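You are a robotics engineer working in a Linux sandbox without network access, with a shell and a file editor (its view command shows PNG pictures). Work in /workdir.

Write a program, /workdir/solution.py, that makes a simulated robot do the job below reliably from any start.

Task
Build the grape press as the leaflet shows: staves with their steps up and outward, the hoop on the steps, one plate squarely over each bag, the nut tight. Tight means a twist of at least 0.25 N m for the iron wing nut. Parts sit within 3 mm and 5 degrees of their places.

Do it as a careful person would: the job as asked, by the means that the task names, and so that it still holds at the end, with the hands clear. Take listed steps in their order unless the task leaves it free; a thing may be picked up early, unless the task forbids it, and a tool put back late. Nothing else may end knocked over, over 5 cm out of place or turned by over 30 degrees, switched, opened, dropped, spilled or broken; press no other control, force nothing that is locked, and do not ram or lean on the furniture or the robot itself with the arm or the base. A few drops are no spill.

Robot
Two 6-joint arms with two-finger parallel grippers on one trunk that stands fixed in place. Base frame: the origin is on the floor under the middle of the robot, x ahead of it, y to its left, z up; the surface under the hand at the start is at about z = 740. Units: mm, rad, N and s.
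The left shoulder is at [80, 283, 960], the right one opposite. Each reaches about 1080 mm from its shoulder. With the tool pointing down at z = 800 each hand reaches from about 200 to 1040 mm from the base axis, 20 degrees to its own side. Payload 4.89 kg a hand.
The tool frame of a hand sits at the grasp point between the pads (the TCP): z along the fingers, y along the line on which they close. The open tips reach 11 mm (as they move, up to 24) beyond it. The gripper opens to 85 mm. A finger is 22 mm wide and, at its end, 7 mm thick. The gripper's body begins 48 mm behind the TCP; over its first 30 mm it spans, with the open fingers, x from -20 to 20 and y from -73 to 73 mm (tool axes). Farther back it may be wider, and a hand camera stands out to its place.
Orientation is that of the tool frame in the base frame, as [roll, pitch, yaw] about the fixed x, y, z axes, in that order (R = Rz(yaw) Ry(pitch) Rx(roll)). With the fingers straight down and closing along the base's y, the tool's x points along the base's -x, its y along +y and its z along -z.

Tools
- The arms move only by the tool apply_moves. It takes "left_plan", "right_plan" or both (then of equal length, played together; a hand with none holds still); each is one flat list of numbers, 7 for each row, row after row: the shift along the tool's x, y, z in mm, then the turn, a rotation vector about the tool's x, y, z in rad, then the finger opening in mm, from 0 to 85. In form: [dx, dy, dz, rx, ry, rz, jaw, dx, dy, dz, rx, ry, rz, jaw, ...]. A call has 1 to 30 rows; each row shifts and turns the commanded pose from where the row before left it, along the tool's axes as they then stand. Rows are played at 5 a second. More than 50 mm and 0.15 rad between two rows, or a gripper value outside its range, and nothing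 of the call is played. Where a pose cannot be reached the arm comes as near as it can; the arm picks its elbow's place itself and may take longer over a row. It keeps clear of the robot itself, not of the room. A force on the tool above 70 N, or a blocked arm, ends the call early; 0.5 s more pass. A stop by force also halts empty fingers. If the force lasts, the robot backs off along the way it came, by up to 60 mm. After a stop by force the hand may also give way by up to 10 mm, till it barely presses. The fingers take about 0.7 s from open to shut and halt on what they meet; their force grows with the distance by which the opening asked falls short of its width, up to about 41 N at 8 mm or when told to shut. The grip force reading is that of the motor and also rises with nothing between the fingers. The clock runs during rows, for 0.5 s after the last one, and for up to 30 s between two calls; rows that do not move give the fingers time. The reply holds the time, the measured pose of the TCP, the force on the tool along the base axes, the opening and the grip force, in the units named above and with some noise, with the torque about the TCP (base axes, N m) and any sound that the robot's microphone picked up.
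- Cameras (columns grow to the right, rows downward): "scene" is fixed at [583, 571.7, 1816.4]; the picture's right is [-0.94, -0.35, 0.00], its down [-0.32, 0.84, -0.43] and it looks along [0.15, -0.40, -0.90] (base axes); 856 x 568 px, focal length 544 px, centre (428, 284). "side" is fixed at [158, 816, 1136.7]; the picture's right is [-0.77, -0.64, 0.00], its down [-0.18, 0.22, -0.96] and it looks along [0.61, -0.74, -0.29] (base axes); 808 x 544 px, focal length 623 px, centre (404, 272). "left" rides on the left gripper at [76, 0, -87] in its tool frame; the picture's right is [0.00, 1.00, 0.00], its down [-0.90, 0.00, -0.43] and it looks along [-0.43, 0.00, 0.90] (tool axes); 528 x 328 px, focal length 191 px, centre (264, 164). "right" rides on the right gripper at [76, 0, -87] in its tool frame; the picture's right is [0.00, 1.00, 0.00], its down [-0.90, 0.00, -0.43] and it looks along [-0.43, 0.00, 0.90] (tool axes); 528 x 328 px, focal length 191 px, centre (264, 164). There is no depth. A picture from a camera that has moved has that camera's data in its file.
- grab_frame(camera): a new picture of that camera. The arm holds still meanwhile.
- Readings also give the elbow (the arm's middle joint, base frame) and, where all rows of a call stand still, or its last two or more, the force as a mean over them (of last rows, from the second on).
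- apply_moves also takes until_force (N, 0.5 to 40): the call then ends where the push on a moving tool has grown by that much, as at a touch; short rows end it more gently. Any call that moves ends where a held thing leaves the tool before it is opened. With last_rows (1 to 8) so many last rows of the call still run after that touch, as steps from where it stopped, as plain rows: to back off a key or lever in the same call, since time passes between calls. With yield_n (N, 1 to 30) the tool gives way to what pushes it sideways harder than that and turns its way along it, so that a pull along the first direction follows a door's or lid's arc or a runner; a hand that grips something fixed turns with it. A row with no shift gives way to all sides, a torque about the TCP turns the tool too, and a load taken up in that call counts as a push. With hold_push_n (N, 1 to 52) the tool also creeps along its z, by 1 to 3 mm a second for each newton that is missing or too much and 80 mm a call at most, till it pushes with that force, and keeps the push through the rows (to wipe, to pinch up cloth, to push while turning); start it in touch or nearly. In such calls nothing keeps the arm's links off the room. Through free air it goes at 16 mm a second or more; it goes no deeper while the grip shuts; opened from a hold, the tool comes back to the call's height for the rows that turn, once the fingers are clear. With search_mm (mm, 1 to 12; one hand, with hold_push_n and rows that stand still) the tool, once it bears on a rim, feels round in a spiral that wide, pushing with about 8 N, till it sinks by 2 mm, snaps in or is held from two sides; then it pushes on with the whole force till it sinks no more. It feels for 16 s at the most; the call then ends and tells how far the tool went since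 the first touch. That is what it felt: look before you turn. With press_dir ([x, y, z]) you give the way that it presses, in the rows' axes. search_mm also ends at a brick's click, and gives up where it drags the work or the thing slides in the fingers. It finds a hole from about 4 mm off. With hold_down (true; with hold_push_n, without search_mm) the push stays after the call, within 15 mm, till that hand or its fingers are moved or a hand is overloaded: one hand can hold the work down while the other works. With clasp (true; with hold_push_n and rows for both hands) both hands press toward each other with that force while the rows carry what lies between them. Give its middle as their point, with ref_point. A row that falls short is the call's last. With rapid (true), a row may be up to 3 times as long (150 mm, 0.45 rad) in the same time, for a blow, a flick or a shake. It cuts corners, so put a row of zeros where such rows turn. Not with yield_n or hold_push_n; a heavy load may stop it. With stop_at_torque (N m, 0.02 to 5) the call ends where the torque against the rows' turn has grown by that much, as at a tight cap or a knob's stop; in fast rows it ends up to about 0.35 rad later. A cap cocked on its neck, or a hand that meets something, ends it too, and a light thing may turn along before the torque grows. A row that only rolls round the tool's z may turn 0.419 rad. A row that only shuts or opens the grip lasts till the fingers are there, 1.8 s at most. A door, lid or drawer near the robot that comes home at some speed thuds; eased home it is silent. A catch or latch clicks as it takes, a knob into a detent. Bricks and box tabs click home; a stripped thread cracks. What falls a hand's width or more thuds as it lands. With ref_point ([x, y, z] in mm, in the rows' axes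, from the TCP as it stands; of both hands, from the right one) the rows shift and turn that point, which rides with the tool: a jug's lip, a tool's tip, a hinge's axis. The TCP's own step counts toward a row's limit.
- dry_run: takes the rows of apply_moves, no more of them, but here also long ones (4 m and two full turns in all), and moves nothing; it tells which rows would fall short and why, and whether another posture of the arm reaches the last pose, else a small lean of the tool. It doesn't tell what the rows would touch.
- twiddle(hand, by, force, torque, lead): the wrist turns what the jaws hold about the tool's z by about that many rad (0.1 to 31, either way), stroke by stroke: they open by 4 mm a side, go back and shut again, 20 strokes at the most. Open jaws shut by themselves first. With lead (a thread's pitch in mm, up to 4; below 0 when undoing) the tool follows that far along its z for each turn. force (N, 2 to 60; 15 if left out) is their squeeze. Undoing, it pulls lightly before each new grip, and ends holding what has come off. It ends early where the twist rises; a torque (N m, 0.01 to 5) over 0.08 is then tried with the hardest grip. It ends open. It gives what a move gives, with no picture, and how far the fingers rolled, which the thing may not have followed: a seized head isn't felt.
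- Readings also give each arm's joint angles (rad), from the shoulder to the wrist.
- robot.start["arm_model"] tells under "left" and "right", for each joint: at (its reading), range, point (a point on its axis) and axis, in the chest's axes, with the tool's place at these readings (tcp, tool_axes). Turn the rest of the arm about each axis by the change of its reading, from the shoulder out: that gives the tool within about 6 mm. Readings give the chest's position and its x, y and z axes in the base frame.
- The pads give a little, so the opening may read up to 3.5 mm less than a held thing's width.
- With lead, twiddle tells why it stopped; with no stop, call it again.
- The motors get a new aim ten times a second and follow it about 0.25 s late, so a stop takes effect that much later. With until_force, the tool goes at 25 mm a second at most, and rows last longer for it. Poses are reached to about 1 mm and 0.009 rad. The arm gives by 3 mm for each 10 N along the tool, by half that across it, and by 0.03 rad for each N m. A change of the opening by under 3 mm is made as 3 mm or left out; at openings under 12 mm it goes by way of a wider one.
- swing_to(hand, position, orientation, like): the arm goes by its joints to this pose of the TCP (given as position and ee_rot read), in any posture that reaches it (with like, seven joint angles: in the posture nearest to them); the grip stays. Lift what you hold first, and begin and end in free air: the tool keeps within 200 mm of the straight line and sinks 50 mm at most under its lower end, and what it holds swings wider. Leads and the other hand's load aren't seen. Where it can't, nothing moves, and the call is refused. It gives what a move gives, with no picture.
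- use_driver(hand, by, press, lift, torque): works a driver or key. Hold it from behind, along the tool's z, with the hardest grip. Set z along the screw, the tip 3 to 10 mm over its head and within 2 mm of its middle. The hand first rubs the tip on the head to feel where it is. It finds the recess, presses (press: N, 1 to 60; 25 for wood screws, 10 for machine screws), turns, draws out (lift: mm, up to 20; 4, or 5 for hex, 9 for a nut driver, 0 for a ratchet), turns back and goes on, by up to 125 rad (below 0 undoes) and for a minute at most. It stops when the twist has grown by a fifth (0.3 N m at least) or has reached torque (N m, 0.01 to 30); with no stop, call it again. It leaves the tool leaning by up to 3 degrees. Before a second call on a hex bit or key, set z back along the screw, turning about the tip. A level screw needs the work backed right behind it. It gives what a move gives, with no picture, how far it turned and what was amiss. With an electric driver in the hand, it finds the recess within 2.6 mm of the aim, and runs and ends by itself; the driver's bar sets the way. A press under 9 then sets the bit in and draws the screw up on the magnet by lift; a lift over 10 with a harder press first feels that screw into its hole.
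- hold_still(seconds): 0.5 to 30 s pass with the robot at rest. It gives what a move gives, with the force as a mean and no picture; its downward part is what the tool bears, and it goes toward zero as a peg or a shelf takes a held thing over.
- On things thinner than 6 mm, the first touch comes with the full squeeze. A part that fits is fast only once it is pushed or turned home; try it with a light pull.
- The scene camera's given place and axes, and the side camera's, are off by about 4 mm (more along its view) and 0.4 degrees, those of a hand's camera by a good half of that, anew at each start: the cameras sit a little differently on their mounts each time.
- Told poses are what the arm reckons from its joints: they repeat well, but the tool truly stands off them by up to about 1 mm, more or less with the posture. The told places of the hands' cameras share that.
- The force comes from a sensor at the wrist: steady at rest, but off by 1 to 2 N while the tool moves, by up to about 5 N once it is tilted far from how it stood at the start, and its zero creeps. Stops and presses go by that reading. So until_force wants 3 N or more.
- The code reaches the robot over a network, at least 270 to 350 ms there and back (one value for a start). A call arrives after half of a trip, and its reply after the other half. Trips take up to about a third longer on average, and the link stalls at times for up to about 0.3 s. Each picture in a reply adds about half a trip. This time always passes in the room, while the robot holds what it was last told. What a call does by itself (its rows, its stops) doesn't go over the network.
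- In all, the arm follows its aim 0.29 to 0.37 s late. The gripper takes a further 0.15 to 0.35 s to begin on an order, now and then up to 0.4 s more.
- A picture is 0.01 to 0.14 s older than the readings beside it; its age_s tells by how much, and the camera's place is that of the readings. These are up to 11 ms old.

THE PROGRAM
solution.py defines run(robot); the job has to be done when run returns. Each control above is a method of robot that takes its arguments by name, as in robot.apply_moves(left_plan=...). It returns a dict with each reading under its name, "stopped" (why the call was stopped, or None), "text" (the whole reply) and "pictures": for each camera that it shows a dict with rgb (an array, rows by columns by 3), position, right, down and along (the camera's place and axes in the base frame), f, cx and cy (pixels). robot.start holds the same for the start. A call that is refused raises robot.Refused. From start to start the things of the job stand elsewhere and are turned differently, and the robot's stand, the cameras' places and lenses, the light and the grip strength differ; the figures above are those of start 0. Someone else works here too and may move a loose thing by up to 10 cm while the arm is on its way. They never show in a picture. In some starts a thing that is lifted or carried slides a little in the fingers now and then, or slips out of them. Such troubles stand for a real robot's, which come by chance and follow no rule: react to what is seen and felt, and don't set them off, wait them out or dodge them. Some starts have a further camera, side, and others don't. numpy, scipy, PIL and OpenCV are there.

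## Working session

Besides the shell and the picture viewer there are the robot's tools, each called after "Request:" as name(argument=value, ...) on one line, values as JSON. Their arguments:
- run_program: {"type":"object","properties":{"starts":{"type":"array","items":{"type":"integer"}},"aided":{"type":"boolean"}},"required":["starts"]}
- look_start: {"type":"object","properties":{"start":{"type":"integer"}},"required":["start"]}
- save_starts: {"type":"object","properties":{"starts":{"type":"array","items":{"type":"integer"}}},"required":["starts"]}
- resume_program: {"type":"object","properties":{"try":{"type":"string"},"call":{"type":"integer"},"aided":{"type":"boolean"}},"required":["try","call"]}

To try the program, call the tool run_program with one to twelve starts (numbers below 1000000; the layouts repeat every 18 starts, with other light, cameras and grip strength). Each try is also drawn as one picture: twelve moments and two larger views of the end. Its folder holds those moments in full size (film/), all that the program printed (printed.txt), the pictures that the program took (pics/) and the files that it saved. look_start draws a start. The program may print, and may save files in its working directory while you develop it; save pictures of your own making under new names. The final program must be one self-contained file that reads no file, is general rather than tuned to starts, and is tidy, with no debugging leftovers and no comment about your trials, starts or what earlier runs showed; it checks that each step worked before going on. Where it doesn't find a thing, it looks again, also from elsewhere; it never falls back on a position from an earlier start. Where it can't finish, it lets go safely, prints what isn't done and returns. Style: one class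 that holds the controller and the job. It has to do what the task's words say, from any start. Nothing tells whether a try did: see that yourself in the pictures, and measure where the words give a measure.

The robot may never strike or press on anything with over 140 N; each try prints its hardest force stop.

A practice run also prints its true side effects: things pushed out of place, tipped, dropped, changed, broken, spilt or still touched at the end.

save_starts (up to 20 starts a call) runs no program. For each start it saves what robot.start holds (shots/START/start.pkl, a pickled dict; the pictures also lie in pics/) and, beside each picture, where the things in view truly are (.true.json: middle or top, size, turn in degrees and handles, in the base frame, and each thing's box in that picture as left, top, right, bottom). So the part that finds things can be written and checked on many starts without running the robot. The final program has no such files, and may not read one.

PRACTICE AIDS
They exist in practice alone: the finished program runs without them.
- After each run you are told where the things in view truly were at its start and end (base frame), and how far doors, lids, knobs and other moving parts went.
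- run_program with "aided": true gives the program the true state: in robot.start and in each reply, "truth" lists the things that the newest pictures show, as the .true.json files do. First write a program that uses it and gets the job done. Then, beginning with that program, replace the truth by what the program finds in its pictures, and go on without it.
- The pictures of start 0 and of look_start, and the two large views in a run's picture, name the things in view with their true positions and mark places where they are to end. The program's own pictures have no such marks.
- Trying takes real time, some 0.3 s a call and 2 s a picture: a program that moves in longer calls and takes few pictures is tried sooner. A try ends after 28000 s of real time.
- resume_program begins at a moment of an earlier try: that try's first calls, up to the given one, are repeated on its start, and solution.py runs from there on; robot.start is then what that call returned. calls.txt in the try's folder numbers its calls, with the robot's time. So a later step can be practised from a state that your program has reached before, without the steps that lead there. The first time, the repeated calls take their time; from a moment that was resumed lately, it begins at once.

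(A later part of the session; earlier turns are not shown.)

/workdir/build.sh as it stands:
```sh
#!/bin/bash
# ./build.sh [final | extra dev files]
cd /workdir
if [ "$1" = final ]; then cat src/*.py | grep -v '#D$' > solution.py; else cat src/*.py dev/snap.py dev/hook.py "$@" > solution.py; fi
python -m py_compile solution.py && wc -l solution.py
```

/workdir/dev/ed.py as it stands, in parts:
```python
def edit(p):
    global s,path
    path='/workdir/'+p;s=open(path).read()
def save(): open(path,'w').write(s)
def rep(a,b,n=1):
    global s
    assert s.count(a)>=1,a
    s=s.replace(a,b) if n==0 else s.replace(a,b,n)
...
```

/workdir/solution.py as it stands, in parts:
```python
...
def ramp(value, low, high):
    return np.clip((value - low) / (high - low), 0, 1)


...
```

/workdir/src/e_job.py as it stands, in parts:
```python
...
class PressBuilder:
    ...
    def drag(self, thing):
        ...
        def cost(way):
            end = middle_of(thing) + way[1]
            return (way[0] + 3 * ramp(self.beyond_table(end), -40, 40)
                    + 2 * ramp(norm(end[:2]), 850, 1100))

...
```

```bash
cd /workdir; grep -A7 "^DRAG" runs/031_start17/printed.txt | cut -c1-190 | head -36; grep -A7 "^DRAG" runs/029_start17/printed.txt | cut -c1-190 | sed -n 1,18p;  grep -A7 "^DRAG" runs/029_start11/printed.txt | cut -c1-190 | sed -n 1,27p
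```

```text
DRAG bag right [-30.   -51.96   0.  ] [ 984.73 -202.45  808.17] [ 0.25  0.   -0.97]
#1 t586 r n24 [ 985.3 -203.   839.9] F [1.2, 0.0, 0.3] w 0.0 29.2   
#2 t588 r n4 [ 985.5 -202.7  810.7] F [0.7, 0.1, 1.1] w 0.0 29.4 {'until_force': 5} stopped in row 4 (right hand): the force on the tool changed by as much as was asked; the commanded pose n
#3 t590 r n2 [ 985.5 -202.8  810.6] F [0.8, -0.2, 3.3] w 0.0 29.6   
#4 t593 r n6 [ 955.6 -254.7  808.8] F [1.9, 0.2, 0.1] w 0.0 30.2 {'until_force': 14}  
#5 t595 r n4 [ 955.6 -254.6  840.7] F [1.7, -0.2, -0.2] w 0.0 29.4   
==== LOCATE bag after call 5
#6 t602 r n26 [ 940.4 -262.4  908.7] F [1.7, 0.0, 0.0] w 85.2 0.0   
--
DRAG bag right [-30.   -51.96   0.  ] [ 987.32 -202.37  808.28] [ 0.25  0.   -0.97]
#14 t628 r n16 [ 988.3 -202.8  840. ] F [1.2, -0.1, 0.1] w 0.0 29.6   
#15 t630 r n4 [ 988.  -202.9  810.6] F [1.4, 0.4, 1.8] w 0.0 30.1 {'until_force': 5} stopped in row 3 (right hand): the force on the tool changed by as much as was asked; the commanded pose 
#16 t632 r n2 [ 988.  -202.9  810.6] F [1.1, 0.1, 3.9] w 0.0 29.4   
#17 t635 r n6 [ 958.2 -254.5  808.9] F [1.3, -0.4, -0.2] w 0.0 29.3 {'until_force': 14}  
#18 t637 r n4 [ 957.8 -254.5  841.5] F [1.1, 0.2, 0.1] w 0.0 29.9   
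==== LOCATE bag after call 18
#19 t642 r n20 [ 954.7 -273.3  908.9] F [0.0, -0.2, -0.5] w 85.2 0.1   
--
DRAG bag right [-30.   -51.96   0.  ] [ 984.69 -201.09  807.64] [ 0.25  0.   -0.97]
#27 t672 r n26 [ 984.7 -201.9  839.7] F [1.5, -0.4, 0.5] w 0.0 27.2   
#28 t674 r n4 [ 984.9 -201.6  810.4] F [1.0, -0.1, 1.0] w 0.0 27.3 {'until_force': 5} stopped in row 3 (right hand): the force on the tool changed by as much as was asked; the commanded pose
#29 t676 r n2 [ 984.9 -201.5  810.4] F [1.6, -0.3, 2.3] w 0.0 26.9   
#30 t679 r n6 [ 955.1 -253.6  808.9] F [1.4, 0.0, 0.2] w 0.0 27.2 {'until_force': 14}  
#31 t681 r n4 [ 955.1 -253.3  841. ] F [1.6, -0.1, -0.4] w 0.0 27.4   
==== LOCATE bag after call 31
#32 t687 r n26 [ 945.6 -262.2  908.1] F [1.5, -0.2, 0.0] w 85.2 0.0   
--
DRAG bag right [-30.   -51.96   0.  ] [ 982.1  -202.33  808.04] [ 0.25  0.   -0.97]
#40 t714 r n16 [ 982.5 -203.2  840. ] F [1.2, -0.2, -0.1] w 0.0 28.9   
#41 t716 r n4 [ 982.2 -202.9  810.3] F [1.1, 0.4, 1.8] w 0.0 29.0 {'until_force': 5} stopped in row 4 (right hand): the force on the tool changed by as much as was asked; the commanded pose 
#42 t717 r n2 [ 982.1 -202.9  810.3] F [1.4, 0.1, 3.7] w 0.0 28.8   
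#43 t721 r n6 [ 952.5 -255.1  808.8] F [1.5, 0.5, 0.4] w 0.0 28.4 {'until_force': 14}  
#44 t723 r n4 [ 952.  -255.   840.5] F [1.3, 0.1, 0.0] w 0.0 28.3   
==== LOCATE bag after call 44
#45 t729 r n26 [ 946.6 -260.9  908.5] F [1.6, 0.1, -0.2] w 85.2 0.1   
--
DRAG bag right [ 14.14 -14.14   0.  ] [ 973.43 -201.51  807.51] [ 0.25  0.   -0.97]
#209 t591 r n24 [ 973.8 -202.1  840. ] F [1.3, -0.4, 0.7] w 0.0 29.2   
#210 t594 r n4 [ 973.6 -201.9  809.6] F [1.2, -0.4, 1.1] w 0.0 26.9 {'until_force': 5} stopped in row 4 (right hand): the force on the tool changed by as much as was asked; the commanded pos
#211 t595 r n2 [ 973.6 -201.9  809.6] F [0.8, -0.4, 3.6] w 0.0 27.1   
#212 t597 r n3 [ 987.9 -216.2  810.3] F [-0.9, 0.4, 4.4] w 0.0 28.6 {'until_force': 14}  
#213 t598 r n4 [ 988.3 -215.9  839.5] F [1.2, -0.1, 0.2] w 0.0 29.2   
==== LOCATE bag after call 213
#214 t605 r n26 [ 984.5 -224.2  907.8] F [1.6, -0.1, 0.1] w 85.2 0.1   
--
DRAG bag right [20.  0.  0.] [ 979.1  -213.64  807.25] [ 0.25  0.   -0.97]
#222 t634 r n24 [ 979.7 -214.5  838.8] F [1.5, -0.3, 0.4] w 0.0 29.9   
#223 t636 r n4 [ 980.1 -214.4  807.8] F [1.6, -0.1, 0.5] w 0.0 27.2 {'until_force': 5} stopped in row 4 (right hand): the force on the tool changed by as much as was asked; the commanded pos
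#224 t638 r n2 [ 980.  -214.4  807.8] F [0.8, -0.5, 3.4] w 0.0 26.5   
#225 t640 r n3 [ 999.9 -214.3  808.5] F [-1.4, -0.3, 3.7] w 0.0 27.1 {'until_force': 14}  
#226 t641 r n4 [1000.  -214.5  837.8] F [1.0, 0.2, 0.0] w 0.0 29.8   
==== LOCATE bag after call 226
#227 t647 r n23 [1007.4 -229.6  908.1] F [1.0, -0.3, 0.2] w 85.2 0.1   
--
DRAG stave left [-77.27 -20.71   0.  ] [750.77  71.61 796.13] [ 0.  0. -1.]
#178 t472 r n23 [ 428.1 -480.2 1110.1] F [0.1, 0.1, 0.5] w 85.2 0.1   
#179 t477 l n19 [751.4  71.4 889.4] F [0.1, 0.3, 1.1] w 0.0 35.5   
#180 t479 l n6 [751.9  71.7 829.7] F [0.5, -0.2, 0.8] w 0.0 35.2   
#181 t481 l n4 [751.2  70.5 796.9] F [-0.9, -0.1, 0.7] w 0.0 34.9 {'until_force': 5} stopped in row 4 (left hand): the force on the tool changed by as much as was asked; the commanded pose n
#182 t483 l n2 [751.3  70.5 796.9] F [-0.6, 0.0, 2.7] w 0.0 35.3   
#183 t487 l n7 [673.4  49.9 795.7] F [0.1, 0.5, 0.9] w 0.0 35.4 {'until_force': 14}  
#184 t489 l n4 [673.2  50.  827.6] F [0.0, 0.1, 0.2] w 0.0 36.2   
--
DRAG stave left [-70.   0.   0.] [751.21  71.24 793.95] [ 0.    0.25 -0.97]
#204 t565 r n23 [ 429.4 -480.4 1109.7] F [0.1, -0.3, 0.1] w 85.2 0.1   
#205 t569 l n19 [751.5  71.3 885.4] F [-0.9, 0.0, -0.6] w 0.0 35.5   
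#206 t571 l n6 [750.8  71.4 825.9] F [-0.6, 0.1, -0.4] w 0.0 35.1   
#207 t574 l n4 [751.1  71.2 794.9] F [-1.0, 0.0, 1.0] w 0.0 33.8 {'until_force': 5} stopped in row 4 (left hand): the force on the tool changed by as much as was asked; the commanded pose no
#208 t575 l n2 [751.2  71.2 794.9] F [-1.6, 0.8, 4.1] w 0.0 33.9   
#209 t579 l n6 [681.9  70.9 794.8] F [0.6, 0.1, 4.1] w 0.0 34.0 {'until_force': 14}  
#210 t581 l n4 [680.9  71.6 824.7] F [-0.3, 0.5, -0.9] w 0.0 35.7   
--
DRAG stave left [ -5.18 -19.32   0.  ] [687.63  69.05 791.96] [ 0.  0. -1.]
#230 t656 r n23 [ 429.5 -480.7 1110.2] F [0.2, -0.5, 0.5] w 85.2 0.0   
#231 t661 l n20 [687.9  69.5 854.6] F [0.1, 0.4, 0.8] w 0.0 33.2   
#232 t662 l n4 [687.7  69.1 824.4] F [0.6, 0.0, 0.9] w 0.0 32.6   
#233 t665 l n4 [687.9  69.1 792.8] F [-0.1, 0.4, 0.9] w 0.0 33.1 {'until_force': 5} stopped in row 4 (left hand): the force on the tool changed by as much as was asked; the commanded pose no
#234 t666 l n2 [688.   69.1 792.8] F [-0.2, 0.5, 3.3] w 0.0 34.0   
#235 t668 l n3 [682.8  50.3 792.8] F [1.0, 2.2, 5.6] w 0.0 33.9 {'until_force': 14}  
#236 t670 l n4 [682.7  49.3 823.2] F [0.3, 0.5, -0.2] w 0.0 33.6   
```

```bash
cd /workdir; cat > /tmp/e3.py <<'E'
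exec(open('/workdir/dev/ed.py').read())
edit('src/e_job.py')
rep('''                    + 2 * ramp(norm(end[:2]), 850, 1100))''','''                    + 2 * ramp(norm(end[:2]), 850, 1100) + self.chance.uniform(0, 0.3))''')
save()
E
grep -c "chance.uniform(0, 0.3)" src/e_job.py || python /tmp/e3.py; sed -n '/    def drag/,/    def assemble/p' src/e_job.py; python dev/t_lie.py 8 007_start0 008_start5 008_start11; ./build.sh final; python dev/lint.py; awk 'length>100' solution.py | wc -l
```

```text
0
    def drag(self, thing):
        """Slides a part that no grip takes into the open, with shut fingers on its top."""
        def cost(way):
            end = middle_of(thing) + way[1]
            return (way[0] + 3 * ramp(self.beyond_table(end), -40, 40)
                    + 2 * ramp(norm(end[:2]), 850, 1100) + self.chance.uniform(0, 0.3))

        layers, thing.lost, thing.balked = relief(self.others(thing)), True, []
        for _, shift in sorted(ways_out(thing, layers) if thing.astray else [], key=cost)[:16:2]:
            hand, tool = fingertip_on(thing, shift, layers)
            if hand:
                break
        else:
            raise RuntimeError(f"no grip takes the {thing.kind}")
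        print("DRAG", thing.kind, hand, shift, tool[:3, 3], tool[:3, 2])  #D
        self.jaw[hand] = 0
        self.reach(hand, lifted(tool, LIFT))
        self.line(hand, lifted(tool, -6), until_force=5)
        self.line(hand, lifted(self.aim[hand], -1.5))
        self.line(hand, frame(shift) @ self.aim[hand], until_force=14)
        self.line(hand, lifted(self.aim[hand], LIFT))
        thing.pose, self.shaken = frame(shift) @ thing.pose, True

    def carry_out(self, move):
        """Makes a move; the thing counts as lost till it is seen where it was meant to go."""
        thing = move.thing
        print("MOVE", thing.kind, move.hand, thing.pose[:3, 3], move.goal[:3, 3], "w", move.width, "grip", move.grip[:3, 3], move.grip[:3, 2], "cam", move.grip[:3, 0], "cost", round(move.cost, 2), round(move.rise), move.final)  #D
        thing.lost = True
        upsetting = (thing.kind == "hoop" or self.in_press(thing)
                     or len(self.open_places("stave")) == 1)
        self.grasp(move)
        if move.rise:
            self.load = move
            self.hoist()
            (self.seat if move.final else self.set_down)()
        else:
            self.line(move.hand, move.goal @ inv(move.offset), until_force=15)
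            thing.pose = move.goal
        self.release()
        self.shaken = upsetting
        if self.confirm(self.look(move.hand), thing):
            thing.lost = move.final and not self.note_place(thing, 1.8)

    def advance(self, place):
        """Makes one move towards filling a place."""
        thing, move = self.choose(place)
        if move and (len(thing.balked) < 2 or tilt_of(thing.pose) < 0.1):
            self.carry_out(move)
        else:
            self.drag(thing)

    def assemble(self):
007_start0 luF DDluF luF uF luF luF uF DuF
008_start5 uF uF uF X(16-88,k8) uF DluF uF luF
008_start11 uF uF luF DluF uF DluF uF uF
1974 solution.py
undefined set()
unused {'run', '__init__', '_'}
unread fields set()
1
```

```bash
cd /workdir; awk 'length>100 {print NR": "$0}' solution.py; grep -n "#D" solution.py | head
```

```text
536:             away = np.where(red - green < np.percentile((red - green)[wooden], 30) + 0.09, away, 1e4)
```

```bash
cd /workdir; sed -n '/^def surprise/,/^def varied/p' src/b_vision.py
```

```text
def surprise(view, colours, things):
    """How deep the known things lie in each pixel, and how much it speaks for another thing
    of these colours: it counts against it where they are missing, and not at all where a
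    known thing has them.
    """
    depth = np.full((len(colours) + 1, view.free.size), 1e4, np.float32)
    for thing in things:
        points = apply(thing.pose, thing.shape.cloud)
        away = ((points - view.pose[:3, 3]) @ view.pose[:3, 2]).astype(np.float32)
        x, y = project(view, points).round().astype(int).T
        shown = (away > 5) & (x >= 0) & (y >= 0) & (y < len(view.free)) & (x < len(view.free.T))
        pixels, away = (y * len(view.free.T) + x)[shown], away[shown]
        np.minimum.at(depth[-1], pixels, away)
        wooden = view.maps["wood"].ravel()[pixels] > 0.5
        if thing.kind == "rack" and wooden.any():
            # A stave that lies on a rack is redder than it.
            red, green, _ = np.log(view.image.reshape(-1, 3)[pixels] + 8).T
            away = np.where(red - green < np.percentile((red - green)[wooden], 30) + 0.09, away, 1e4)
        for layer, colour in zip(depth, colours):
            if colour in thing.shape.colours or thing.kind == "leaflet":
                np.minimum.at(layer, pixels, away)
    *coloured, front = (cv2.erode(layer.reshape(view.free.shape), np.ones((size, size)))
                        for layer, size in zip(depth, [5] * len(colours) + [3]))
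    present = np.minimum(sum(view.maps[colour] for colour in colours), 1)
    news = sum(view.maps[colour] * (layer > np.minimum(front + 15, 9e3))
               for colour, layer in zip(colours, coloured))
    return front, np.minimum(news, 1) + present - 1


def varied(scores, middles):
```

```bash
cd /workdir; cat > /tmp/e4.py <<'E'
exec(open('/workdir/dev/ed.py').read())
edit('src/b_vision.py')
rep('''            away = np.where(red - green < np.percentile((red - green)[wooden], 30) + 0.09, away, 1e4)
''','''            redness = red - green
            away = np.where(redness < np.percentile(redness[wooden], 30) + 0.09, away, 1e4)
''')
save()
E
python /tmp/e4.py; ./build.sh final; python dev/lint.py; awk 'length>100' solution.py | wc -l; grep -n "print(" solution.py; cp solution.py dev/solution_033.py; cp -r src src_v7
```

```text
1975 solution.py
undefined set()
unused {'run', '_', '__init__'}
unread fields set()
0
1879:                print(f"Trying again, as {trouble}.")
1942:                print(f"Trying again, as {trouble}.")
1964:            print("The press is built and the nut is tight.")
1967:            print(f"Stopped, as {trouble}. Not done:",
```

Request:
run_program(starts=[38,39,40,41,42,43,44,45,46,47,48,49])

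```text
start 38: the program ran to its end; ended at 1230 s after 498 calls; force stops 0; side effects: none; picture: runs/033_start38/film.png
truly, at the start (base frame, mm): stave middle [554.0, 306.0, 796.0], turned 177.0 degrees; stave middle [600.0, 304.0, 796.0], turned 177.0 degrees; stave middle [646.0, 302.0, 796.0], turned 177.0 degrees; stave middle [692.0, 300.0, 796.0], turned 177.0 degrees; stave middle [738.0, 298.0, 796.0], turned 177.0 degrees; stave middle [784.0, 296.0, 796.0], turned 177.0 degrees; stave middle [511.0, -67.0, 796.0], turned -174.0 degrees; stave middle [557.0, -62.0, 796.0], turned -174.0 degrees; stave middle [603.0, -56.0, 796.0], turned -174.0 degrees; stave middle [649.0, -51.0, 796.0], turned -174.0 degrees; stave middle [694.0, -46.0, 796.0], turned -174.0 degrees; stave middle [740.0, -41.0, 796.0], turned -174.0 degrees; iron hoop middle [730.0, 471.0, 748.0], turned 93.0 degrees; grape bag middle [487.0, 131.0, 765.0], turned -92.0 degrees; half plate middle [730.0, -226.0, 759.0], turned -102.0 degrees; grape bag middle [502.0, -236.0, 765.0], turned -78.0 degrees
truly, at the end (base frame, mm): stave middle [630.0, 174.0, 835.0], turned 105.0 degrees; stave middle [577.0, 80.0, 835.0], turned -165.0 degrees; stave middle [577.0, 119.0, 835.0], turned 165.0 degrees; stave middle [724.0, 119.0, 835.0], turned 15.0 degrees; stave middle [703.0, 153.0, 835.0], turned 45.0 degrees; stave middle [669.0, 174.0, 835.0], turned 75.0 degrees; stave middle [631.0, 26.0, 835.0], turned -105.0 degrees; stave middle [596.0, 46.0, 835.0], turned -135.0 degrees; stave middle [597.0, 153.0, 835.0], turned 135.0 degrees; stave middle [670.0, 26.0, 835.0], turned -76.0 degrees; stave middle [704.0, 46.0, 835.0], turned -45.0 degrees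; stave middle [724.0, 80.0, 835.0], turned -15.0 degrees; iron hoop middle [650.0, 100.0, 872.0], turned 90.0 degrees; grape bag middle [610.0, 100.0, 810.0], turned 90.0 degrees; half plate middle [683.0, 99.0, 854.0], turned -90.0 degrees; grape bag middle [691.0, 100.0, 810.0], turned -90.0 degrees
Trying again, as the bag is not where it was.
The press is built and the nut is tight.

start 39: the program ran to its end; ended at 1339 s after 526 calls; force stops 0; side effects: none; picture: runs/033_start39/film.png
truly, at the start (base frame, mm): stave middle [595.0, 258.0, 796.0], turned 158.0 degrees; stave middle [637.0, 241.0, 796.0], turned 158.0 degrees; stave middle [680.0, 223.0, 796.0], turned 158.0 degrees; stave middle [722.0, 206.0, 796.0], turned 158.0 degrees; stave middle [765.0, 188.0, 796.0], turned 158.0 degrees; stave middle [807.0, 171.0, 796.0], turned 158.0 degrees; stave middle [559.0, -71.0, 796.0], turned -174.0 degrees; stave middle [605.0, -67.0, 796.0], turned -174.0 degrees; stave middle [650.0, -62.0, 796.0], turned -174.0 degrees; stave middle [696.0, -57.0, 796.0], turned -174.0 degrees; stave middle [742.0, -52.0, 796.0], turned -174.0 degrees; stave middle [788.0, -47.0, 796.0], turned -174.0 degrees; iron hoop middle [693.0, 446.0, 748.0], turned -63.0 degrees; grape bag middle [508.0, 456.0, 765.0], turned -85.0 degrees; half plate middle [622.0, -262.0, 759.0], turned -96.0 degrees; grape bag middle [499.0, -249.0, 765.0], turned -93.0 degrees
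truly, at the end (base frame, mm): stave middle [669.0, 173.0, 835.0], turned 75.0 degrees; stave middle [630.0, 173.0, 835.0], turned 105.0 degrees; stave middle [596.0, 46.0, 835.0], turned -135.0 degrees; stave middle [724.0, 80.0, 835.0], turned -15.0 degrees; stave middle [724.0, 119.0, 835.0], turned 15.0 degrees; stave middle [704.0, 154.0, 835.0], turned 45.0 degrees; stave middle [630.0, 27.0, 835.0], turned -105.0 degrees; stave middle [576.0, 80.0, 835.0], turned -165.0 degrees; stave middle [576.0, 119.0, 835.0], turned 165.0 degrees; stave middle [670.0, 26.0, 835.0], turned -75.0 degrees; stave middle [704.0, 46.0, 835.0], turned -45.0 degrees; stave middle [596.0, 154.0, 835.0], turned 135.0 degrees; iron hoop middle [651.0, 99.0, 872.0], turned -90.0 degrees; grape bag middle [690.0, 100.0, 810.0], turned -90.0 degrees; half plate middle [616.0, 100.0, 854.0], turned 90.0 degrees; grape bag middle [609.0, 100.0, 810.0], turned 90.0 degrees
Trying again, as the nut slipped out of the fingers.
The press is built and the nut is tight.

start 40: the program ran to its end; ended at 1262 s after 512 calls; force stops 0; side effects: none; picture: runs/033_start40/film.png
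truly, at the start (base frame, mm): stave middle [623.0, 171.0, 796.0], turned -180.0 degrees; stave middle [669.0, 171.0, 796.0], turned -180.0 degrees; stave middle [715.0, 171.0, 796.0], turned -180.0 degrees; stave middle [761.0, 172.0, 796.0], turned -180.0 degrees; stave middle [807.0, 172.0, 796.0], turned -180.0 degrees; stave middle [853.0, 172.0, 796.0], turned -180.0 degrees; stave middle [601.0, -156.0, 796.0], turned -177.0 degrees; stave middle [647.0, -154.0, 796.0], turned -177.0 degrees; stave middle [693.0, -152.0, 796.0], turned -177.0 degrees; stave middle [739.0, -150.0, 796.0], turned -177.0 degrees; stave middle [785.0, -148.0, 796.0], turned -177.0 degrees; stave middle [831.0, -146.0, 796.0], turned -177.0 degrees; iron hoop middle [758.0, 358.0, 748.0], turned -67.0 degrees; grape bag middle [562.0, 364.0, 765.0], turned 48.0 degrees; half plate middle [665.0, -325.0, 759.0], turned -87.0 degrees; grape bag middle [572.0, -304.0, 765.0], turned -85.0 degrees
truly, at the end (base frame, mm): stave middle [720.0, 74.0, 835.0], turned 75.0 degrees; stave middle [627.0, -20.0, 835.0], turned -165.0 degrees; stave middle [627.0, 20.0, 835.0], turned 165.0 degrees; stave middle [754.0, 54.0, 835.0], turned 45.0 degrees; stave middle [774.0, 19.0, 835.0], turned 15.0 degrees; stave middle [680.0, 73.0, 835.0], turned 105.0 degrees; stave middle [680.0, -74.0, 835.0], turned -104.0 degrees; stave middle [646.0, -54.0, 835.0], turned -135.0 degrees; stave middle [646.0, 54.0, 835.0], turned 135.0 degrees; stave middle [720.0, -74.0, 835.0], turned -75.0 degrees; stave middle [754.0, -54.0, 835.0], turned -45.0 degrees; stave middle [773.0, -19.0, 835.0], turned -15.0 degrees; iron hoop middle [700.0, 0.0, 871.0], turned -90.0 degrees; grape bag middle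 [660.0, 0.0, 810.0], turned 90.0 degrees; half plate middle [666.0, 1.0, 854.0], turned 90.0 degrees; grape bag middle [740.0, 0.0, 810.0], turned -90.0 degrees
Trying again, as the hoop slipped out of the fingers.
The press is built and the nut is tight.

start 41: the program ran to its end; ended at 1176 s after 488 calls; force stops 0; side effects: none; picture: runs/033_start41/film.png
truly, at the start (base frame, mm): stave middle [497.0, 153.0, 796.0], turned -180.0 degrees; stave middle [543.0, 153.0, 796.0], turned -180.0 degrees; stave middle [589.0, 153.0, 796.0], turned -180.0 degrees; stave middle [635.0, 153.0, 796.0], turned -180.0 degrees; stave middle [681.0, 154.0, 796.0], turned -180.0 degrees; stave middle [727.0, 154.0, 796.0], turned -180.0 degrees; stave middle [518.0, -167.0, 796.0], turned -168.0 degrees; stave middle [563.0, -158.0, 796.0], turned -168.0 degrees; stave middle [608.0, -148.0, 796.0], turned -168.0 degrees; stave middle [653.0, -138.0, 796.0], turned -168.0 degrees; stave middle [698.0, -128.0, 796.0], turned -168.0 degrees; stave middle [742.0, -118.0, 796.0], turned -168.0 degrees; iron hoop middle [702.0, 343.0, 748.0], turned 1.0 degrees; grape bag middle [840.0, 34.0, 765.0], turned 60.0 degrees; half plate middle [605.0, -316.0, 759.0], turned -91.0 degrees; grape bag middle [522.0, -306.0, 765.0], turned -79.0 degrees
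truly, at the end (base frame, mm): stave middle [631.0, 74.0, 835.0], turned 105.0 degrees; stave middle [576.0, -20.0, 835.0], turned -165.0 degrees; stave middle [576.0, 19.0, 835.0], turned 165.0 degrees; stave middle [670.0, 74.0, 835.0], turned 75.0 degrees; stave middle [704.0, 54.0, 835.0], turned 45.0 degrees; stave middle [723.0, 20.0, 835.0], turned 15.0 degrees; stave middle [630.0, -74.0, 835.0], turned -105.0 degrees; stave middle [596.0, -54.0, 835.0], turned -135.0 degrees; stave middle [596.0, 54.0, 835.0], turned 135.0 degrees; stave middle [670.0, -74.0, 835.0], turned -75.0 degrees; stave middle [704.0, -54.0, 835.0], turned -46.0 degrees; stave middle [723.0, -19.0, 835.0], turned -15.0 degrees; iron hoop middle [650.0, 0.0, 871.0], turned -90.0 degrees; grape bag middle [690.0, 0.0, 810.0], turned -90.0 degrees; half plate middle [616.0, 1.0, 854.0], turned 90.0 degrees; grape bag middle [610.0, 0.0, 810.0], turned 88.0 degrees
The press is built and the nut is tight.

start 42: the program ran to its end; ended at 1468 s after 571 calls; force stops 0; side effects: none; picture: runs/033_start42/film.png
truly, at the start (base frame, mm): stave middle [608.0, 226.0, 796.0], turned 179.0 degrees; stave middle [654.0, 226.0, 796.0], turned 179.0 degrees; stave middle [700.0, 225.0, 796.0], turned 179.0 degrees; stave middle [746.0, 224.0, 796.0], turned 179.0 degrees; stave middle [792.0, 223.0, 796.0], turned 179.0 degrees; stave middle [838.0, 222.0, 796.0], turned 179.0 degrees; stave middle [576.0, -143.0, 796.0], turned 176.0 degrees; stave middle [622.0, -146.0, 796.0], turned 176.0 degrees; stave middle [668.0, -148.0, 796.0], turned 176.0 degrees; stave middle [714.0, -151.0, 796.0], turned 176.0 degrees; stave middle [760.0, -154.0, 796.0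], turned 176.0 degrees; stave middle [805.0, -157.0, 796.0], turned 176.0 degrees; iron hoop middle [712.0, 458.0, 748.0], turned -152.0 degrees; grape bag middle [527.0, 362.0, 765.0], turned -75.0 degrees; half plate middle [565.0, -301.0, 759.0], turned 37.0 degrees; grape bag middle [800.0, -45.0, 765.0], turned 144.0 degrees
truly, at the end (base frame, mm): stave middle [670.0, 124.0, 835.0], turned 75.0 degrees; stave middle [576.0, 30.0, 835.0], turned -165.0 degrees; stave middle [577.0, 69.0, 835.0], turned 165.0 degrees; stave middle [704.0, 104.0, 835.0], turned 45.0 degrees; stave middle [723.0, 69.0, 835.0], turned 15.0 degrees; stave middle [630.0, 124.0, 835.0], turned 105.0 degrees; stave middle [670.0, -24.0, 835.0], turned -75.0 degrees; stave middle [596.0, -4.0, 835.0], turned -135.0 degrees; stave middle [596.0, 104.0, 835.0], turned 135.0 degrees; stave middle [704.0, -4.0, 835.0], turned -45.0 degrees; stave middle [724.0, 30.0, 835.0], turned -15.0 degrees; stave middle [631.0, -24.0, 835.0], turned -105.0 degrees; iron hoop middle [650.0, 50.0, 871.0], turned 90.0 degrees; grape bag middle [691.0, 50.0, 810.0], turned -90.0 degrees; half plate middle [617.0, 50.0, 854.0], turned 90.0 degrees; grape bag middle [610.0, 50.0, 810.0], turned 90.0 degrees
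Trying again, as the stave slipped out of the fingers.
Trying again, as the nut slipped out of the fingers.
Trying again, as the nut slipped out of the fingers.
The press is built and the nut is tight.

start 43: the program ran to its end; ended at 1177 s after 491 calls; force stops 0; side effects: none; picture: runs/033_start43/film.png
truly, at the start (base frame, mm): stave middle [613.0, 229.0, 796.0], turned -180.0 degrees; stave middle [659.0, 229.0, 796.0], turned -180.0 degrees; stave middle [705.0, 229.0, 796.0], turned -180.0 degrees; stave middle [751.0, 229.0, 796.0], turned -180.0 degrees; stave middle [797.0, 229.0, 796.0], turned -180.0 degrees; stave middle [843.0, 229.0, 796.0], turned -180.0 degrees; stave middle [545.0, -102.0, 796.0], turned 179.0 degrees; stave middle [591.0, -103.0, 796.0], turned 179.0 degrees; stave middle [637.0, -103.0, 796.0], turned 179.0 degrees; stave middle [683.0, -104.0, 796.0], turned 179.0 degrees; stave middle [729.0, -104.0, 796.0], turned 179.0 degrees; stave middle [775.0, -105.0, 796.0], turned 179.0 degrees; iron hoop middle [781.0, 427.0, 748.0], turned -67.0 degrees; grape bag middle [572.0, 354.0, 765.0], turned 122.0 degrees; half plate middle [728.0, -227.0, 759.0], turned 107.0 degrees; grape bag middle [599.0, -405.0, 765.0], turned 81.0 degrees
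truly, at the end (base frame, mm): stave middle [680.0, 124.0, 835.0], turned 105.0 degrees; stave middle [627.0, 31.0, 835.0], turned -165.0 degrees; stave middle [626.0, 69.0, 835.0], turned 165.0 degrees; stave middle [720.0, 124.0, 835.0], turned 75.0 degrees; stave middle [774.0, 69.0, 835.0], turned 15.0 degrees; stave middle [753.0, 104.0, 835.0], turned 45.0 degrees; stave middle [681.0, -23.0, 835.0], turned -105.0 degrees; stave middle [646.0, -4.0, 835.0], turned -135.0 degrees; stave middle [646.0, 104.0, 835.0], turned 135.0 degrees; stave middle [720.0, -24.0, 835.0], turned -75.0 degrees; stave middle [754.0, -3.0, 835.0], turned -45.0 degrees; stave middle [773.0, 31.0, 835.0], turned -15.0 degrees; iron hoop middle [700.0, 49.0, 872.0], turned -90.0 degrees; grape bag middle [740.0, 50.0, 810.0], turned -90.0 degrees; half plate middle [666.0, 50.0, 854.0], turned 90.0 degrees; grape bag middle [659.0, 50.0, 810.0], turned 90.0 degrees
The press is built and the nut is tight.

start 44: the program ran to its end; ended at 1576 s after 587 calls; force stops 0; side effects: none; picture: runs/033_start44/film.png
truly, at the start (base frame, mm): stave middle [549.0, 194.0, 796.0], turned -178.0 degrees; stave middle [595.0, 196.0, 796.0], turned -178.0 degrees; stave middle [641.0, 198.0, 796.0], turned -178.0 degrees; stave middle [687.0, 200.0, 796.0], turned -178.0 degrees; stave middle [733.0, 201.0, 796.0], turned -178.0 degrees; stave middle [779.0, 203.0, 796.0], turned -178.0 degrees; stave middle [554.0, -161.0, 796.0], turned 174.0 degrees; stave middle [600.0, -166.0, 796.0], turned 174.0 degrees; stave middle [645.0, -171.0, 796.0], turned 174.0 degrees; stave middle [691.0, -176.0, 796.0], turned 174.0 degrees; stave middle [737.0, -181.0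, 796.0], turned 174.0 degrees; stave middle [783.0, -187.0, 796.0], turned 174.0 degrees; iron hoop middle [796.0, 397.0, 748.0], turned -124.0 degrees; grape bag middle [579.0, 427.0, 765.0], turned 72.0 degrees; half plate middle [619.0, -303.0, 759.0], turned -83.0 degrees; grape bag middle [650.0, -435.0, 765.0], turned -2.0 degrees
truly, at the end (base frame, mm): stave middle [680.0, 74.0, 835.0], turned 105.0 degrees; stave middle [626.0, -19.0, 835.0], turned -165.0 degrees; stave middle [626.0, 20.0, 835.0], turned 165.0 degrees; stave middle [720.0, 74.0, 835.0], turned 75.0 degrees; stave middle [754.0, 54.0, 835.0], turned 46.0 degrees; stave middle [774.0, 19.0, 835.0], turned 15.0 degrees; stave middle [680.0, -73.0, 835.0], turned -105.0 degrees; stave middle [646.0, -54.0, 835.0], turned -135.0 degrees; stave middle [646.0, 54.0, 835.0], turned 135.0 degrees; stave middle [720.0, -73.0, 835.0], turned -75.0 degrees; stave middle [753.0, -53.0, 835.0], turned -45.0 degrees; stave middle [773.0, -20.0, 835.0], turned -15.0 degrees; iron hoop middle [699.0, 2.0, 872.0], turned -90.0 degrees; grape bag middle [740.0, 0.0, 810.0], turned -90.0 degrees; half plate middle [733.0, 1.0, 854.0], turned -90.0 degrees; grape bag middle [660.0, 0.0, 810.0], turned 90.0 degrees
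Trying again, as the bag is not where it was.
The press is built and the nut is tight.

start 45: the program ran to its end; ended at 1363 s after 557 calls; force stops 0; side effects: none; picture: runs/033_start45/film.png
truly, at the start (base frame, mm): stave middle [610.0, 124.0, 796.0], turned -174.0 degrees; stave middle [655.0, 129.0, 796.0], turned -174.0 degrees; stave middle [701.0, 134.0, 796.0], turned -174.0 degrees; stave middle [747.0, 139.0, 796.0], turned -174.0 degrees; stave middle [793.0, 144.0, 796.0], turned -174.0 degrees; stave middle [838.0, 148.0, 796.0], turned -174.0 degrees; stave middle [547.0, -248.0, 796.0], turned -178.0 degrees; stave middle [593.0, -246.0, 796.0], turned -178.0 degrees; stave middle [638.0, -245.0, 796.0], turned -178.0 degrees; stave middle [684.0, -243.0, 796.0], turned -178.0 degrees; stave middle [730.0, -242.0, 796.0], turned -178.0 degrees; stave middle [776.0, -240.0, 796.0], turned -178.0 degrees; iron hoop middle [806.0, 309.0, 748.0], turned -162.0 degrees; grape bag middle [593.0, 259.0, 765.0], turned 32.0 degrees; half plate middle [663.0, -399.0, 759.0], turned -108.0 degrees; grape bag middle [562.0, -378.0, 765.0], turned -87.0 degrees
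truly, at the end (base frame, mm): stave middle [680.0, -26.0, 835.0], turned 105.0 degrees; stave middle [626.0, -120.0, 835.0], turned -165.0 degrees; stave middle [626.0, -80.0, 835.0], turned 165.0 degrees; stave middle [720.0, -27.0, 835.0], turned 75.0 degrees; stave middle [754.0, -46.0, 835.0], turned 45.0 degrees; stave middle [646.0, -47.0, 835.0], turned 136.0 degrees; stave middle [680.0, -173.0, 835.0], turned -105.0 degrees; stave middle [646.0, -154.0, 835.0], turned -135.0 degrees; stave middle [774.0, -80.0, 835.0], turned 15.0 degrees; stave middle [754.0, -154.0, 835.0], turned -45.0 degrees; stave middle [720.0, -174.0, 835.0], turned -75.0 degrees; stave middle [773.0, -120.0, 835.0], turned -15.0 degrees; iron hoop middle [700.0, -100.0, 872.0], turned 90.0 degrees; grape bag middle [660.0, -101.0, 810.0], turned 90.0 degrees; half plate middle [733.0, -100.0, 854.0], turned -90.0 degrees; grape bag middle [741.0, -100.0, 810.0], turned -90.0 degrees
Trying again, as the plate slipped out of the fingers.
The press is built and the nut is tight.

start 46: the program ran to its end; ended at 1269 s after 504 calls; force stops 0; side effects: none; picture: runs/033_start46/film.png
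truly, at the start (base frame, mm): stave middle [499.0, 175.0, 796.0], turned -167.0 degrees; stave middle [544.0, 186.0, 796.0], turned -167.0 degrees; stave middle [589.0, 196.0, 796.0], turned -167.0 degrees; stave middle [633.0, 207.0, 796.0], turned -167.0 degrees; stave middle [678.0, 218.0, 796.0], turned -167.0 degrees; stave middle [723.0, 228.0, 796.0], turned -167.0 degrees; stave middle [556.0, -112.0, 796.0], turned -168.0 degrees; stave middle [601.0, -102.0, 796.0], turned -168.0 degrees; stave middle [646.0, -93.0, 796.0], turned -168.0 degrees; stave middle [691.0, -84.0, 796.0], turned -168.0 degrees; stave middle [736.0, -75.0, 796.0], turned -168.0 degrees; stave middle [781.0, -65.0, 796.0], turned -168.0 degrees; iron hoop middle [718.0, 398.0, 748.0], turned -174.0 degrees; grape bag middle [524.0, 365.0, 765.0], turned 72.0 degrees; half plate middle [662.0, -311.0, 759.0], turned 84.0 degrees; grape bag middle [548.0, -237.0, 765.0], turned -113.0 degrees
truly, at the end (base frame, mm): stave middle [630.0, 124.0, 835.0], turned 105.0 degrees; stave middle [577.0, 30.0, 835.0], turned -165.0 degrees; stave middle [576.0, 70.0, 835.0], turned 165.0 degrees; stave middle [670.0, 123.0, 835.0], turned 75.0 degrees; stave middle [724.0, 69.0, 835.0], turned 15.0 degrees; stave middle [704.0, 104.0, 835.0], turned 45.0 degrees; stave middle [631.0, -24.0, 835.0], turned -105.0 degrees; stave middle [596.0, -4.0, 835.0], turned -135.0 degrees; stave middle [596.0, 104.0, 835.0], turned 135.0 degrees; stave middle [670.0, -24.0, 835.0], turned -75.0 degrees; stave middle [704.0, -4.0, 835.0], turned -45.0 degrees; stave middle [724.0, 31.0, 835.0], turned -15.0 degrees; iron hoop middle [650.0, 50.0, 871.0], turned 90.0 degrees; grape bag middle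 [691.0, 50.0, 810.0], turned -91.0 degrees; half plate middle [684.0, 50.0, 854.0], turned -90.0 degrees; grape bag middle [609.0, 51.0, 810.0], turned 90.0 degrees
The press is built and the nut is tight.

start 47: the program ran to its end; ended at 1228 s after 500 calls; force stops 0; side effects: none; picture: runs/033_start47/film.png
truly, at the start (base frame, mm): stave middle [670.0, 111.0, 796.0], turned 179.0 degrees; stave middle [716.0, 111.0, 796.0], turned 179.0 degrees; stave middle [762.0, 110.0, 796.0], turned 179.0 degrees; stave middle [808.0, 109.0, 796.0], turned 179.0 degrees; stave middle [854.0, 108.0, 796.0], turned 179.0 degrees; stave middle [900.0, 107.0, 796.0], turned 179.0 degrees; stave middle [694.0, -252.0, 796.0], turned -177.0 degrees; stave middle [739.0, -249.0, 796.0], turned -177.0 degrees; stave middle [785.0, -247.0, 796.0], turned -177.0 degrees; stave middle [831.0, -244.0, 796.0], turned -177.0 degrees; stave middle [877.0, -242.0, 796.0], turned -177.0 degrees; stave middle [923.0, -239.0, 796.0], turned -177.0 degrees; iron hoop middle [814.0, 320.0, 748.0], turned -92.0 degrees; grape bag middle [671.0, 274.0, 765.0], turned -88.0 degrees; half plate middle [1026.0, -440.0, 759.0], turned -97.0 degrees; grape bag middle [686.0, -391.0, 765.0], turned -61.0 degrees
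truly, at the end (base frame, mm): stave middle [781.0, 23.0, 835.0], turned 105.0 degrees; stave middle [746.0, -104.0, 835.0], turned -135.0 degrees; stave middle [820.0, 23.0, 835.0], turned 75.0 degrees; stave middle [854.0, 4.0, 835.0], turned 45.0 degrees; stave middle [874.0, -30.0, 835.0], turned 15.0 degrees; stave middle [726.0, -31.0, 835.0], turned 164.0 degrees; stave middle [780.0, -124.0, 835.0], turned -105.0 degrees; stave middle [746.0, 4.0, 835.0], turned 135.0 degrees; stave middle [726.0, -70.0, 835.0], turned -165.0 degrees; stave middle [820.0, -124.0, 835.0], turned -75.0 degrees; stave middle [874.0, -70.0, 835.0], turned -15.0 degrees; stave middle [854.0, -104.0, 835.0], turned -45.0 degrees; iron hoop middle [800.0, -50.0, 872.0], turned -90.0 degrees; grape bag middle [840.0, -51.0, 810.0], turned -91.0 degrees; half plate middle [766.0, -50.0, 854.0], turned 90.0 degrees; grape bag middle [760.0, -50.0, 810.0], turned 90.0 degrees
The press is built and the nut is tight.

start 48: the program ran to its end; ended at 1179 s after 486 calls; force stops 0; side effects: none; picture: runs/033_start48/film.png
truly, at the start (base frame, mm): stave middle [586.0, 172.0, 796.0], turned 167.0 degrees; stave middle [631.0, 161.0, 796.0], turned 167.0 degrees; stave middle [676.0, 151.0, 796.0], turned 167.0 degrees; stave middle [720.0, 140.0, 796.0], turned 167.0 degrees; stave middle [765.0, 129.0, 796.0], turned 167.0 degrees; stave middle [810.0, 119.0, 796.0], turned 167.0 degrees; stave middle [543.0, -157.0, 796.0], turned 176.0 degrees; stave middle [589.0, -160.0, 796.0], turned 176.0 degrees; stave middle [635.0, -163.0, 796.0], turned 176.0 degrees; stave middle [681.0, -166.0, 796.0], turned 176.0 degrees; stave middle [726.0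, -169.0, 796.0], turned 176.0 degrees; stave middle [772.0, -172.0, 796.0], turned 176.0 degrees; iron hoop middle [747.0, 466.0, 748.0], turned -180.0 degrees; grape bag middle [655.0, 284.0, 765.0], turned -7.0 degrees; half plate middle [653.0, -316.0, 759.0], turned -86.0 degrees; grape bag middle [635.0, -496.0, 765.0], turned 7.0 degrees
truly, at the end (base frame, mm): stave middle [680.0, 73.0, 835.0], turned 105.0 degrees; stave middle [626.0, -20.0, 835.0], turned -165.0 degrees; stave middle [626.0, 19.0, 835.0], turned 165.0 degrees; stave middle [774.0, 19.0, 835.0], turned 15.0 degrees; stave middle [754.0, 54.0, 835.0], turned 45.0 degrees; stave middle [720.0, 73.0, 835.0], turned 75.0 degrees; stave middle [681.0, -74.0, 835.0], turned -105.0 degrees; stave middle [646.0, -54.0, 835.0], turned -136.0 degrees; stave middle [647.0, 54.0, 835.0], turned 134.0 degrees; stave middle [720.0, -74.0, 835.0], turned -75.0 degrees; stave middle [754.0, -54.0, 835.0], turned -45.0 degrees; stave middle [774.0, -20.0, 835.0], turned -14.0 degrees; iron hoop middle [700.0, 0.0, 871.0], turned 90.0 degrees; grape bag middle [741.0, 0.0, 810.0], turned -90.0 degrees; half plate middle [667.0, 0.0, 854.0], turned 90.0 degrees; grape bag middle [660.0, 0.0, 810.0], turned 90.0 degrees
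The press is built and the nut is tight.

start 49: the program ran to its end; ended at 1214 s after 496 calls; force stops 0; side effects: none; picture: runs/033_start49/film.png
truly, at the start (base frame, mm): stave middle [524.0, 225.0, 796.0], turned 166.0 degrees; stave middle [569.0, 214.0, 796.0], turned 166.0 degrees; stave middle [614.0, 203.0, 796.0], turned 166.0 degrees; stave middle [658.0, 192.0, 796.0], turned 166.0 degrees; stave middle [703.0, 181.0, 796.0], turned 166.0 degrees; stave middle [748.0, 171.0, 796.0], turned 166.0 degrees; stave middle [510.0, -108.0, 796.0], turned -175.0 degrees; stave middle [555.0, -104.0, 796.0], turned -175.0 degrees; stave middle [601.0, -100.0, 796.0], turned -175.0 degrees; stave middle [647.0, -96.0, 796.0], turned -175.0 degrees; stave middle [693.0, -92.0, 796.0], turned -175.0 degrees; stave middle [739.0, -88.0, 796.0], turned -175.0 degrees; iron hoop middle [662.0, 411.0, 748.0], turned 109.0 degrees; grape bag middle [495.0, 355.0, 765.0], turned 89.0 degrees; half plate middle [615.0, -268.0, 759.0], turned -89.0 degrees; grape bag middle [519.0, -335.0, 765.0], turned -106.0 degrees
truly, at the end (base frame, mm): stave middle [630.0, 123.0, 835.0], turned 105.0 degrees; stave middle [576.0, 30.0, 835.0], turned -165.0 degrees; stave middle [577.0, 70.0, 835.0], turned 164.0 degrees; stave middle [724.0, 69.0, 835.0], turned 16.0 degrees; stave middle [704.0, 104.0, 835.0], turned 45.0 degrees; stave middle [669.0, 124.0, 835.0], turned 75.0 degrees; stave middle [630.0, -24.0, 835.0], turned -105.0 degrees; stave middle [596.0, -4.0, 835.0], turned -135.0 degrees; stave middle [597.0, 104.0, 835.0], turned 135.0 degrees; stave middle [670.0, -24.0, 835.0], turned -75.0 degrees; stave middle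 [704.0, -4.0, 835.0], turned -45.0 degrees; stave middle [723.0, 30.0, 835.0], turned -15.0 degrees; iron hoop middle [650.0, 50.0, 871.0], turned 89.0 degrees; grape bag middle [609.0, 50.0, 810.0], turned 90.0 degrees; half plate middle [616.0, 50.0, 854.0], turned 90.0 degrees; grape bag middle [690.0, 50.0, 810.0], turned -90.0 degrees
The press is built and the nut is tight.
```

```bash
cd /workdir; ls runs/033_start44 runs/033_start44/film; tail -5 runs/033_start44/calls.txt; cat runs/033_start44/printed.txt; python -c "
from PIL import Image
print(Image.open('runs/033_start44/film.png').size)
import glob
for f in sorted(glob.glob('runs/033_start44/film/*'))[-4:]: print(f, Image.open(f).size if f.endswith('png') or f.endswith('jpg') else '')"; ls runs/033_start44/pics | sort -n | tail -8
```

```text
runs/033_start44:
calls.txt
film
film.png
pics
printed.txt
solution.py

runs/033_start44/film:
00_0s.png
01_43s.png
02_102s.png
03_152s.png
04_254s.png
05_357s.png
06_553s.png
07_769s.png
08_969s.png
09_1145s.png
10_1416s.png
11_1576s.png
583 1565.9 s apply_moves
584 1567.9 s apply_moves
585 1569.5 s apply_moves
586 1569.9 s grab_frame
587 1575.4 s apply_moves
Trying again, as the bag is not where it was.
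The press is built and the nut is tight.
(1280, 1000)
runs/033_start44/film/08_969s.png (640, 400)
runs/033_start44/film/09_1145s.png (640, 400)
runs/033_start44/film/10_1416s.png (640, 400)
runs/033_start44/film/11_1576s.png (640, 400)
615_left.json
615_left.png
623_left.json
623_left.png
631_left.json
631_left.png
646_left.json
646_left.png
```

View /workdir/runs/033_start44/film.png

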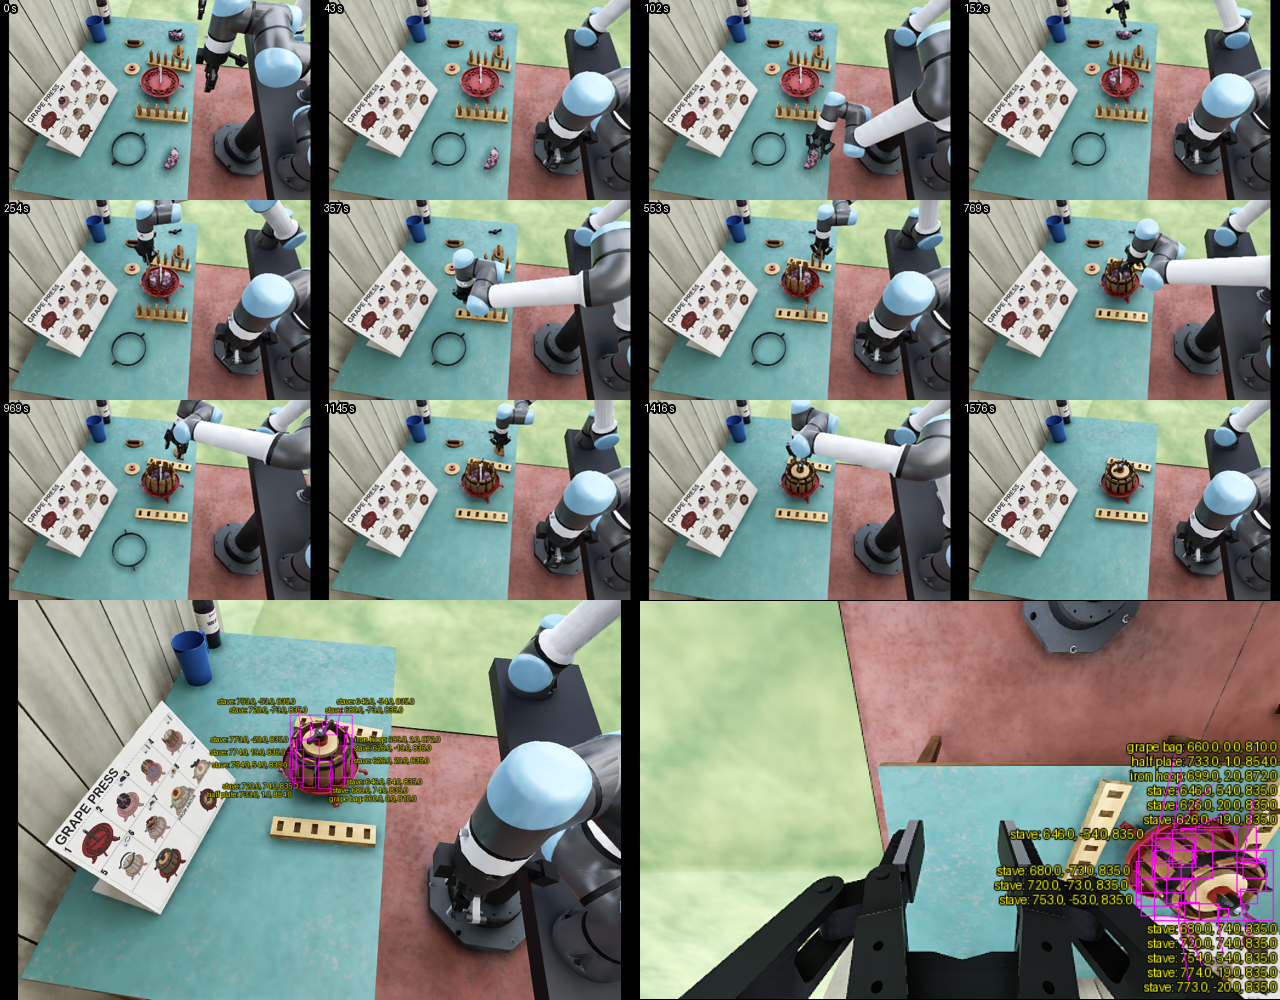

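```bash
cd /workdir; python - <<'E'
import glob,os,cv2,json,numpy as np
ims=[]
for s in range(38,50):
    fs=sorted(glob.glob(f'runs/033_start{s}/pics/*.png'),key=lambda f:int(os.path.basename(f).split('_')[0]))
    im=cv2.imread(fs[-1]);im=cv2.resize(im[0:300,114:414],(320,320),interpolation=cv2.INTER_CUBIC)
    cv2.putText(im,str(s),(5,22),0,0.8,(0,255,255),2);ims.append(im)
cv2.imwrite('pics/m.png',np.vstack([np.hstack(ims[i:i+4]) for i in (0,4,8)]))
E
cat runs/033_start44/calls.txt | awk '{print $2}' | sed -n '330,480p' | tr '\n' ' ' | cut -c1-900
```

```text
851.5 853.2 856.1 857.9 860.2 862.1 865.9 870.7 874.0 876.2 878.2 878.5 883.3 883.6 888.3 888.6 893.5 893.8 898.4 898.7 920.2 925.1 925.4 927.7 930.6 932.5 934.8 936.7 937.1 939.0 940.2 942.9 944.7 946.7 947.1 952.5 958.2 958.6 963.4 963.7 968.4 968.8 973.5 973.8 996.1 999.5 999.9 1001.7 1004.7 1007.2 1009.7 1011.3 1017.0 1019.9 1020.2 1023.4 1024.6 1026.6 1028.3 1030.3 1030.7 1035.7 1036.0 1040.8 1041.1 1045.8 1046.1 1050.2 1050.5 1085.6 1088.5 1088.8 1093.4 1093.8 1098.5 1098.8 1103.5 1103.9 1130.8 1135.4 1135.8 1137.5 1140.5 1142.3 1144.5 1150.6 1153.5 1154.0 1156.2 1157.4 1163.0 1164.7 1166.7 1167.1 1169.2 1173.9 1174.2 1175.8 1178.8 1180.7 1183.0 1188.2 1190.4 1190.8 1193.1 1194.3 1200.2 1201.9 1203.9 1204.3 1209.6 1212.2 1212.6 1214.3 1217.1 1219.6 1221.9 1225.4 1228.5 1230.8 1231.1 1233.6 1234.8 1238.8 1240.5 1242.5 1242.9 1250.2 1250.5 1252.2 1255.0 1257.5 1259.9 1265.4 1267.2 12
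```

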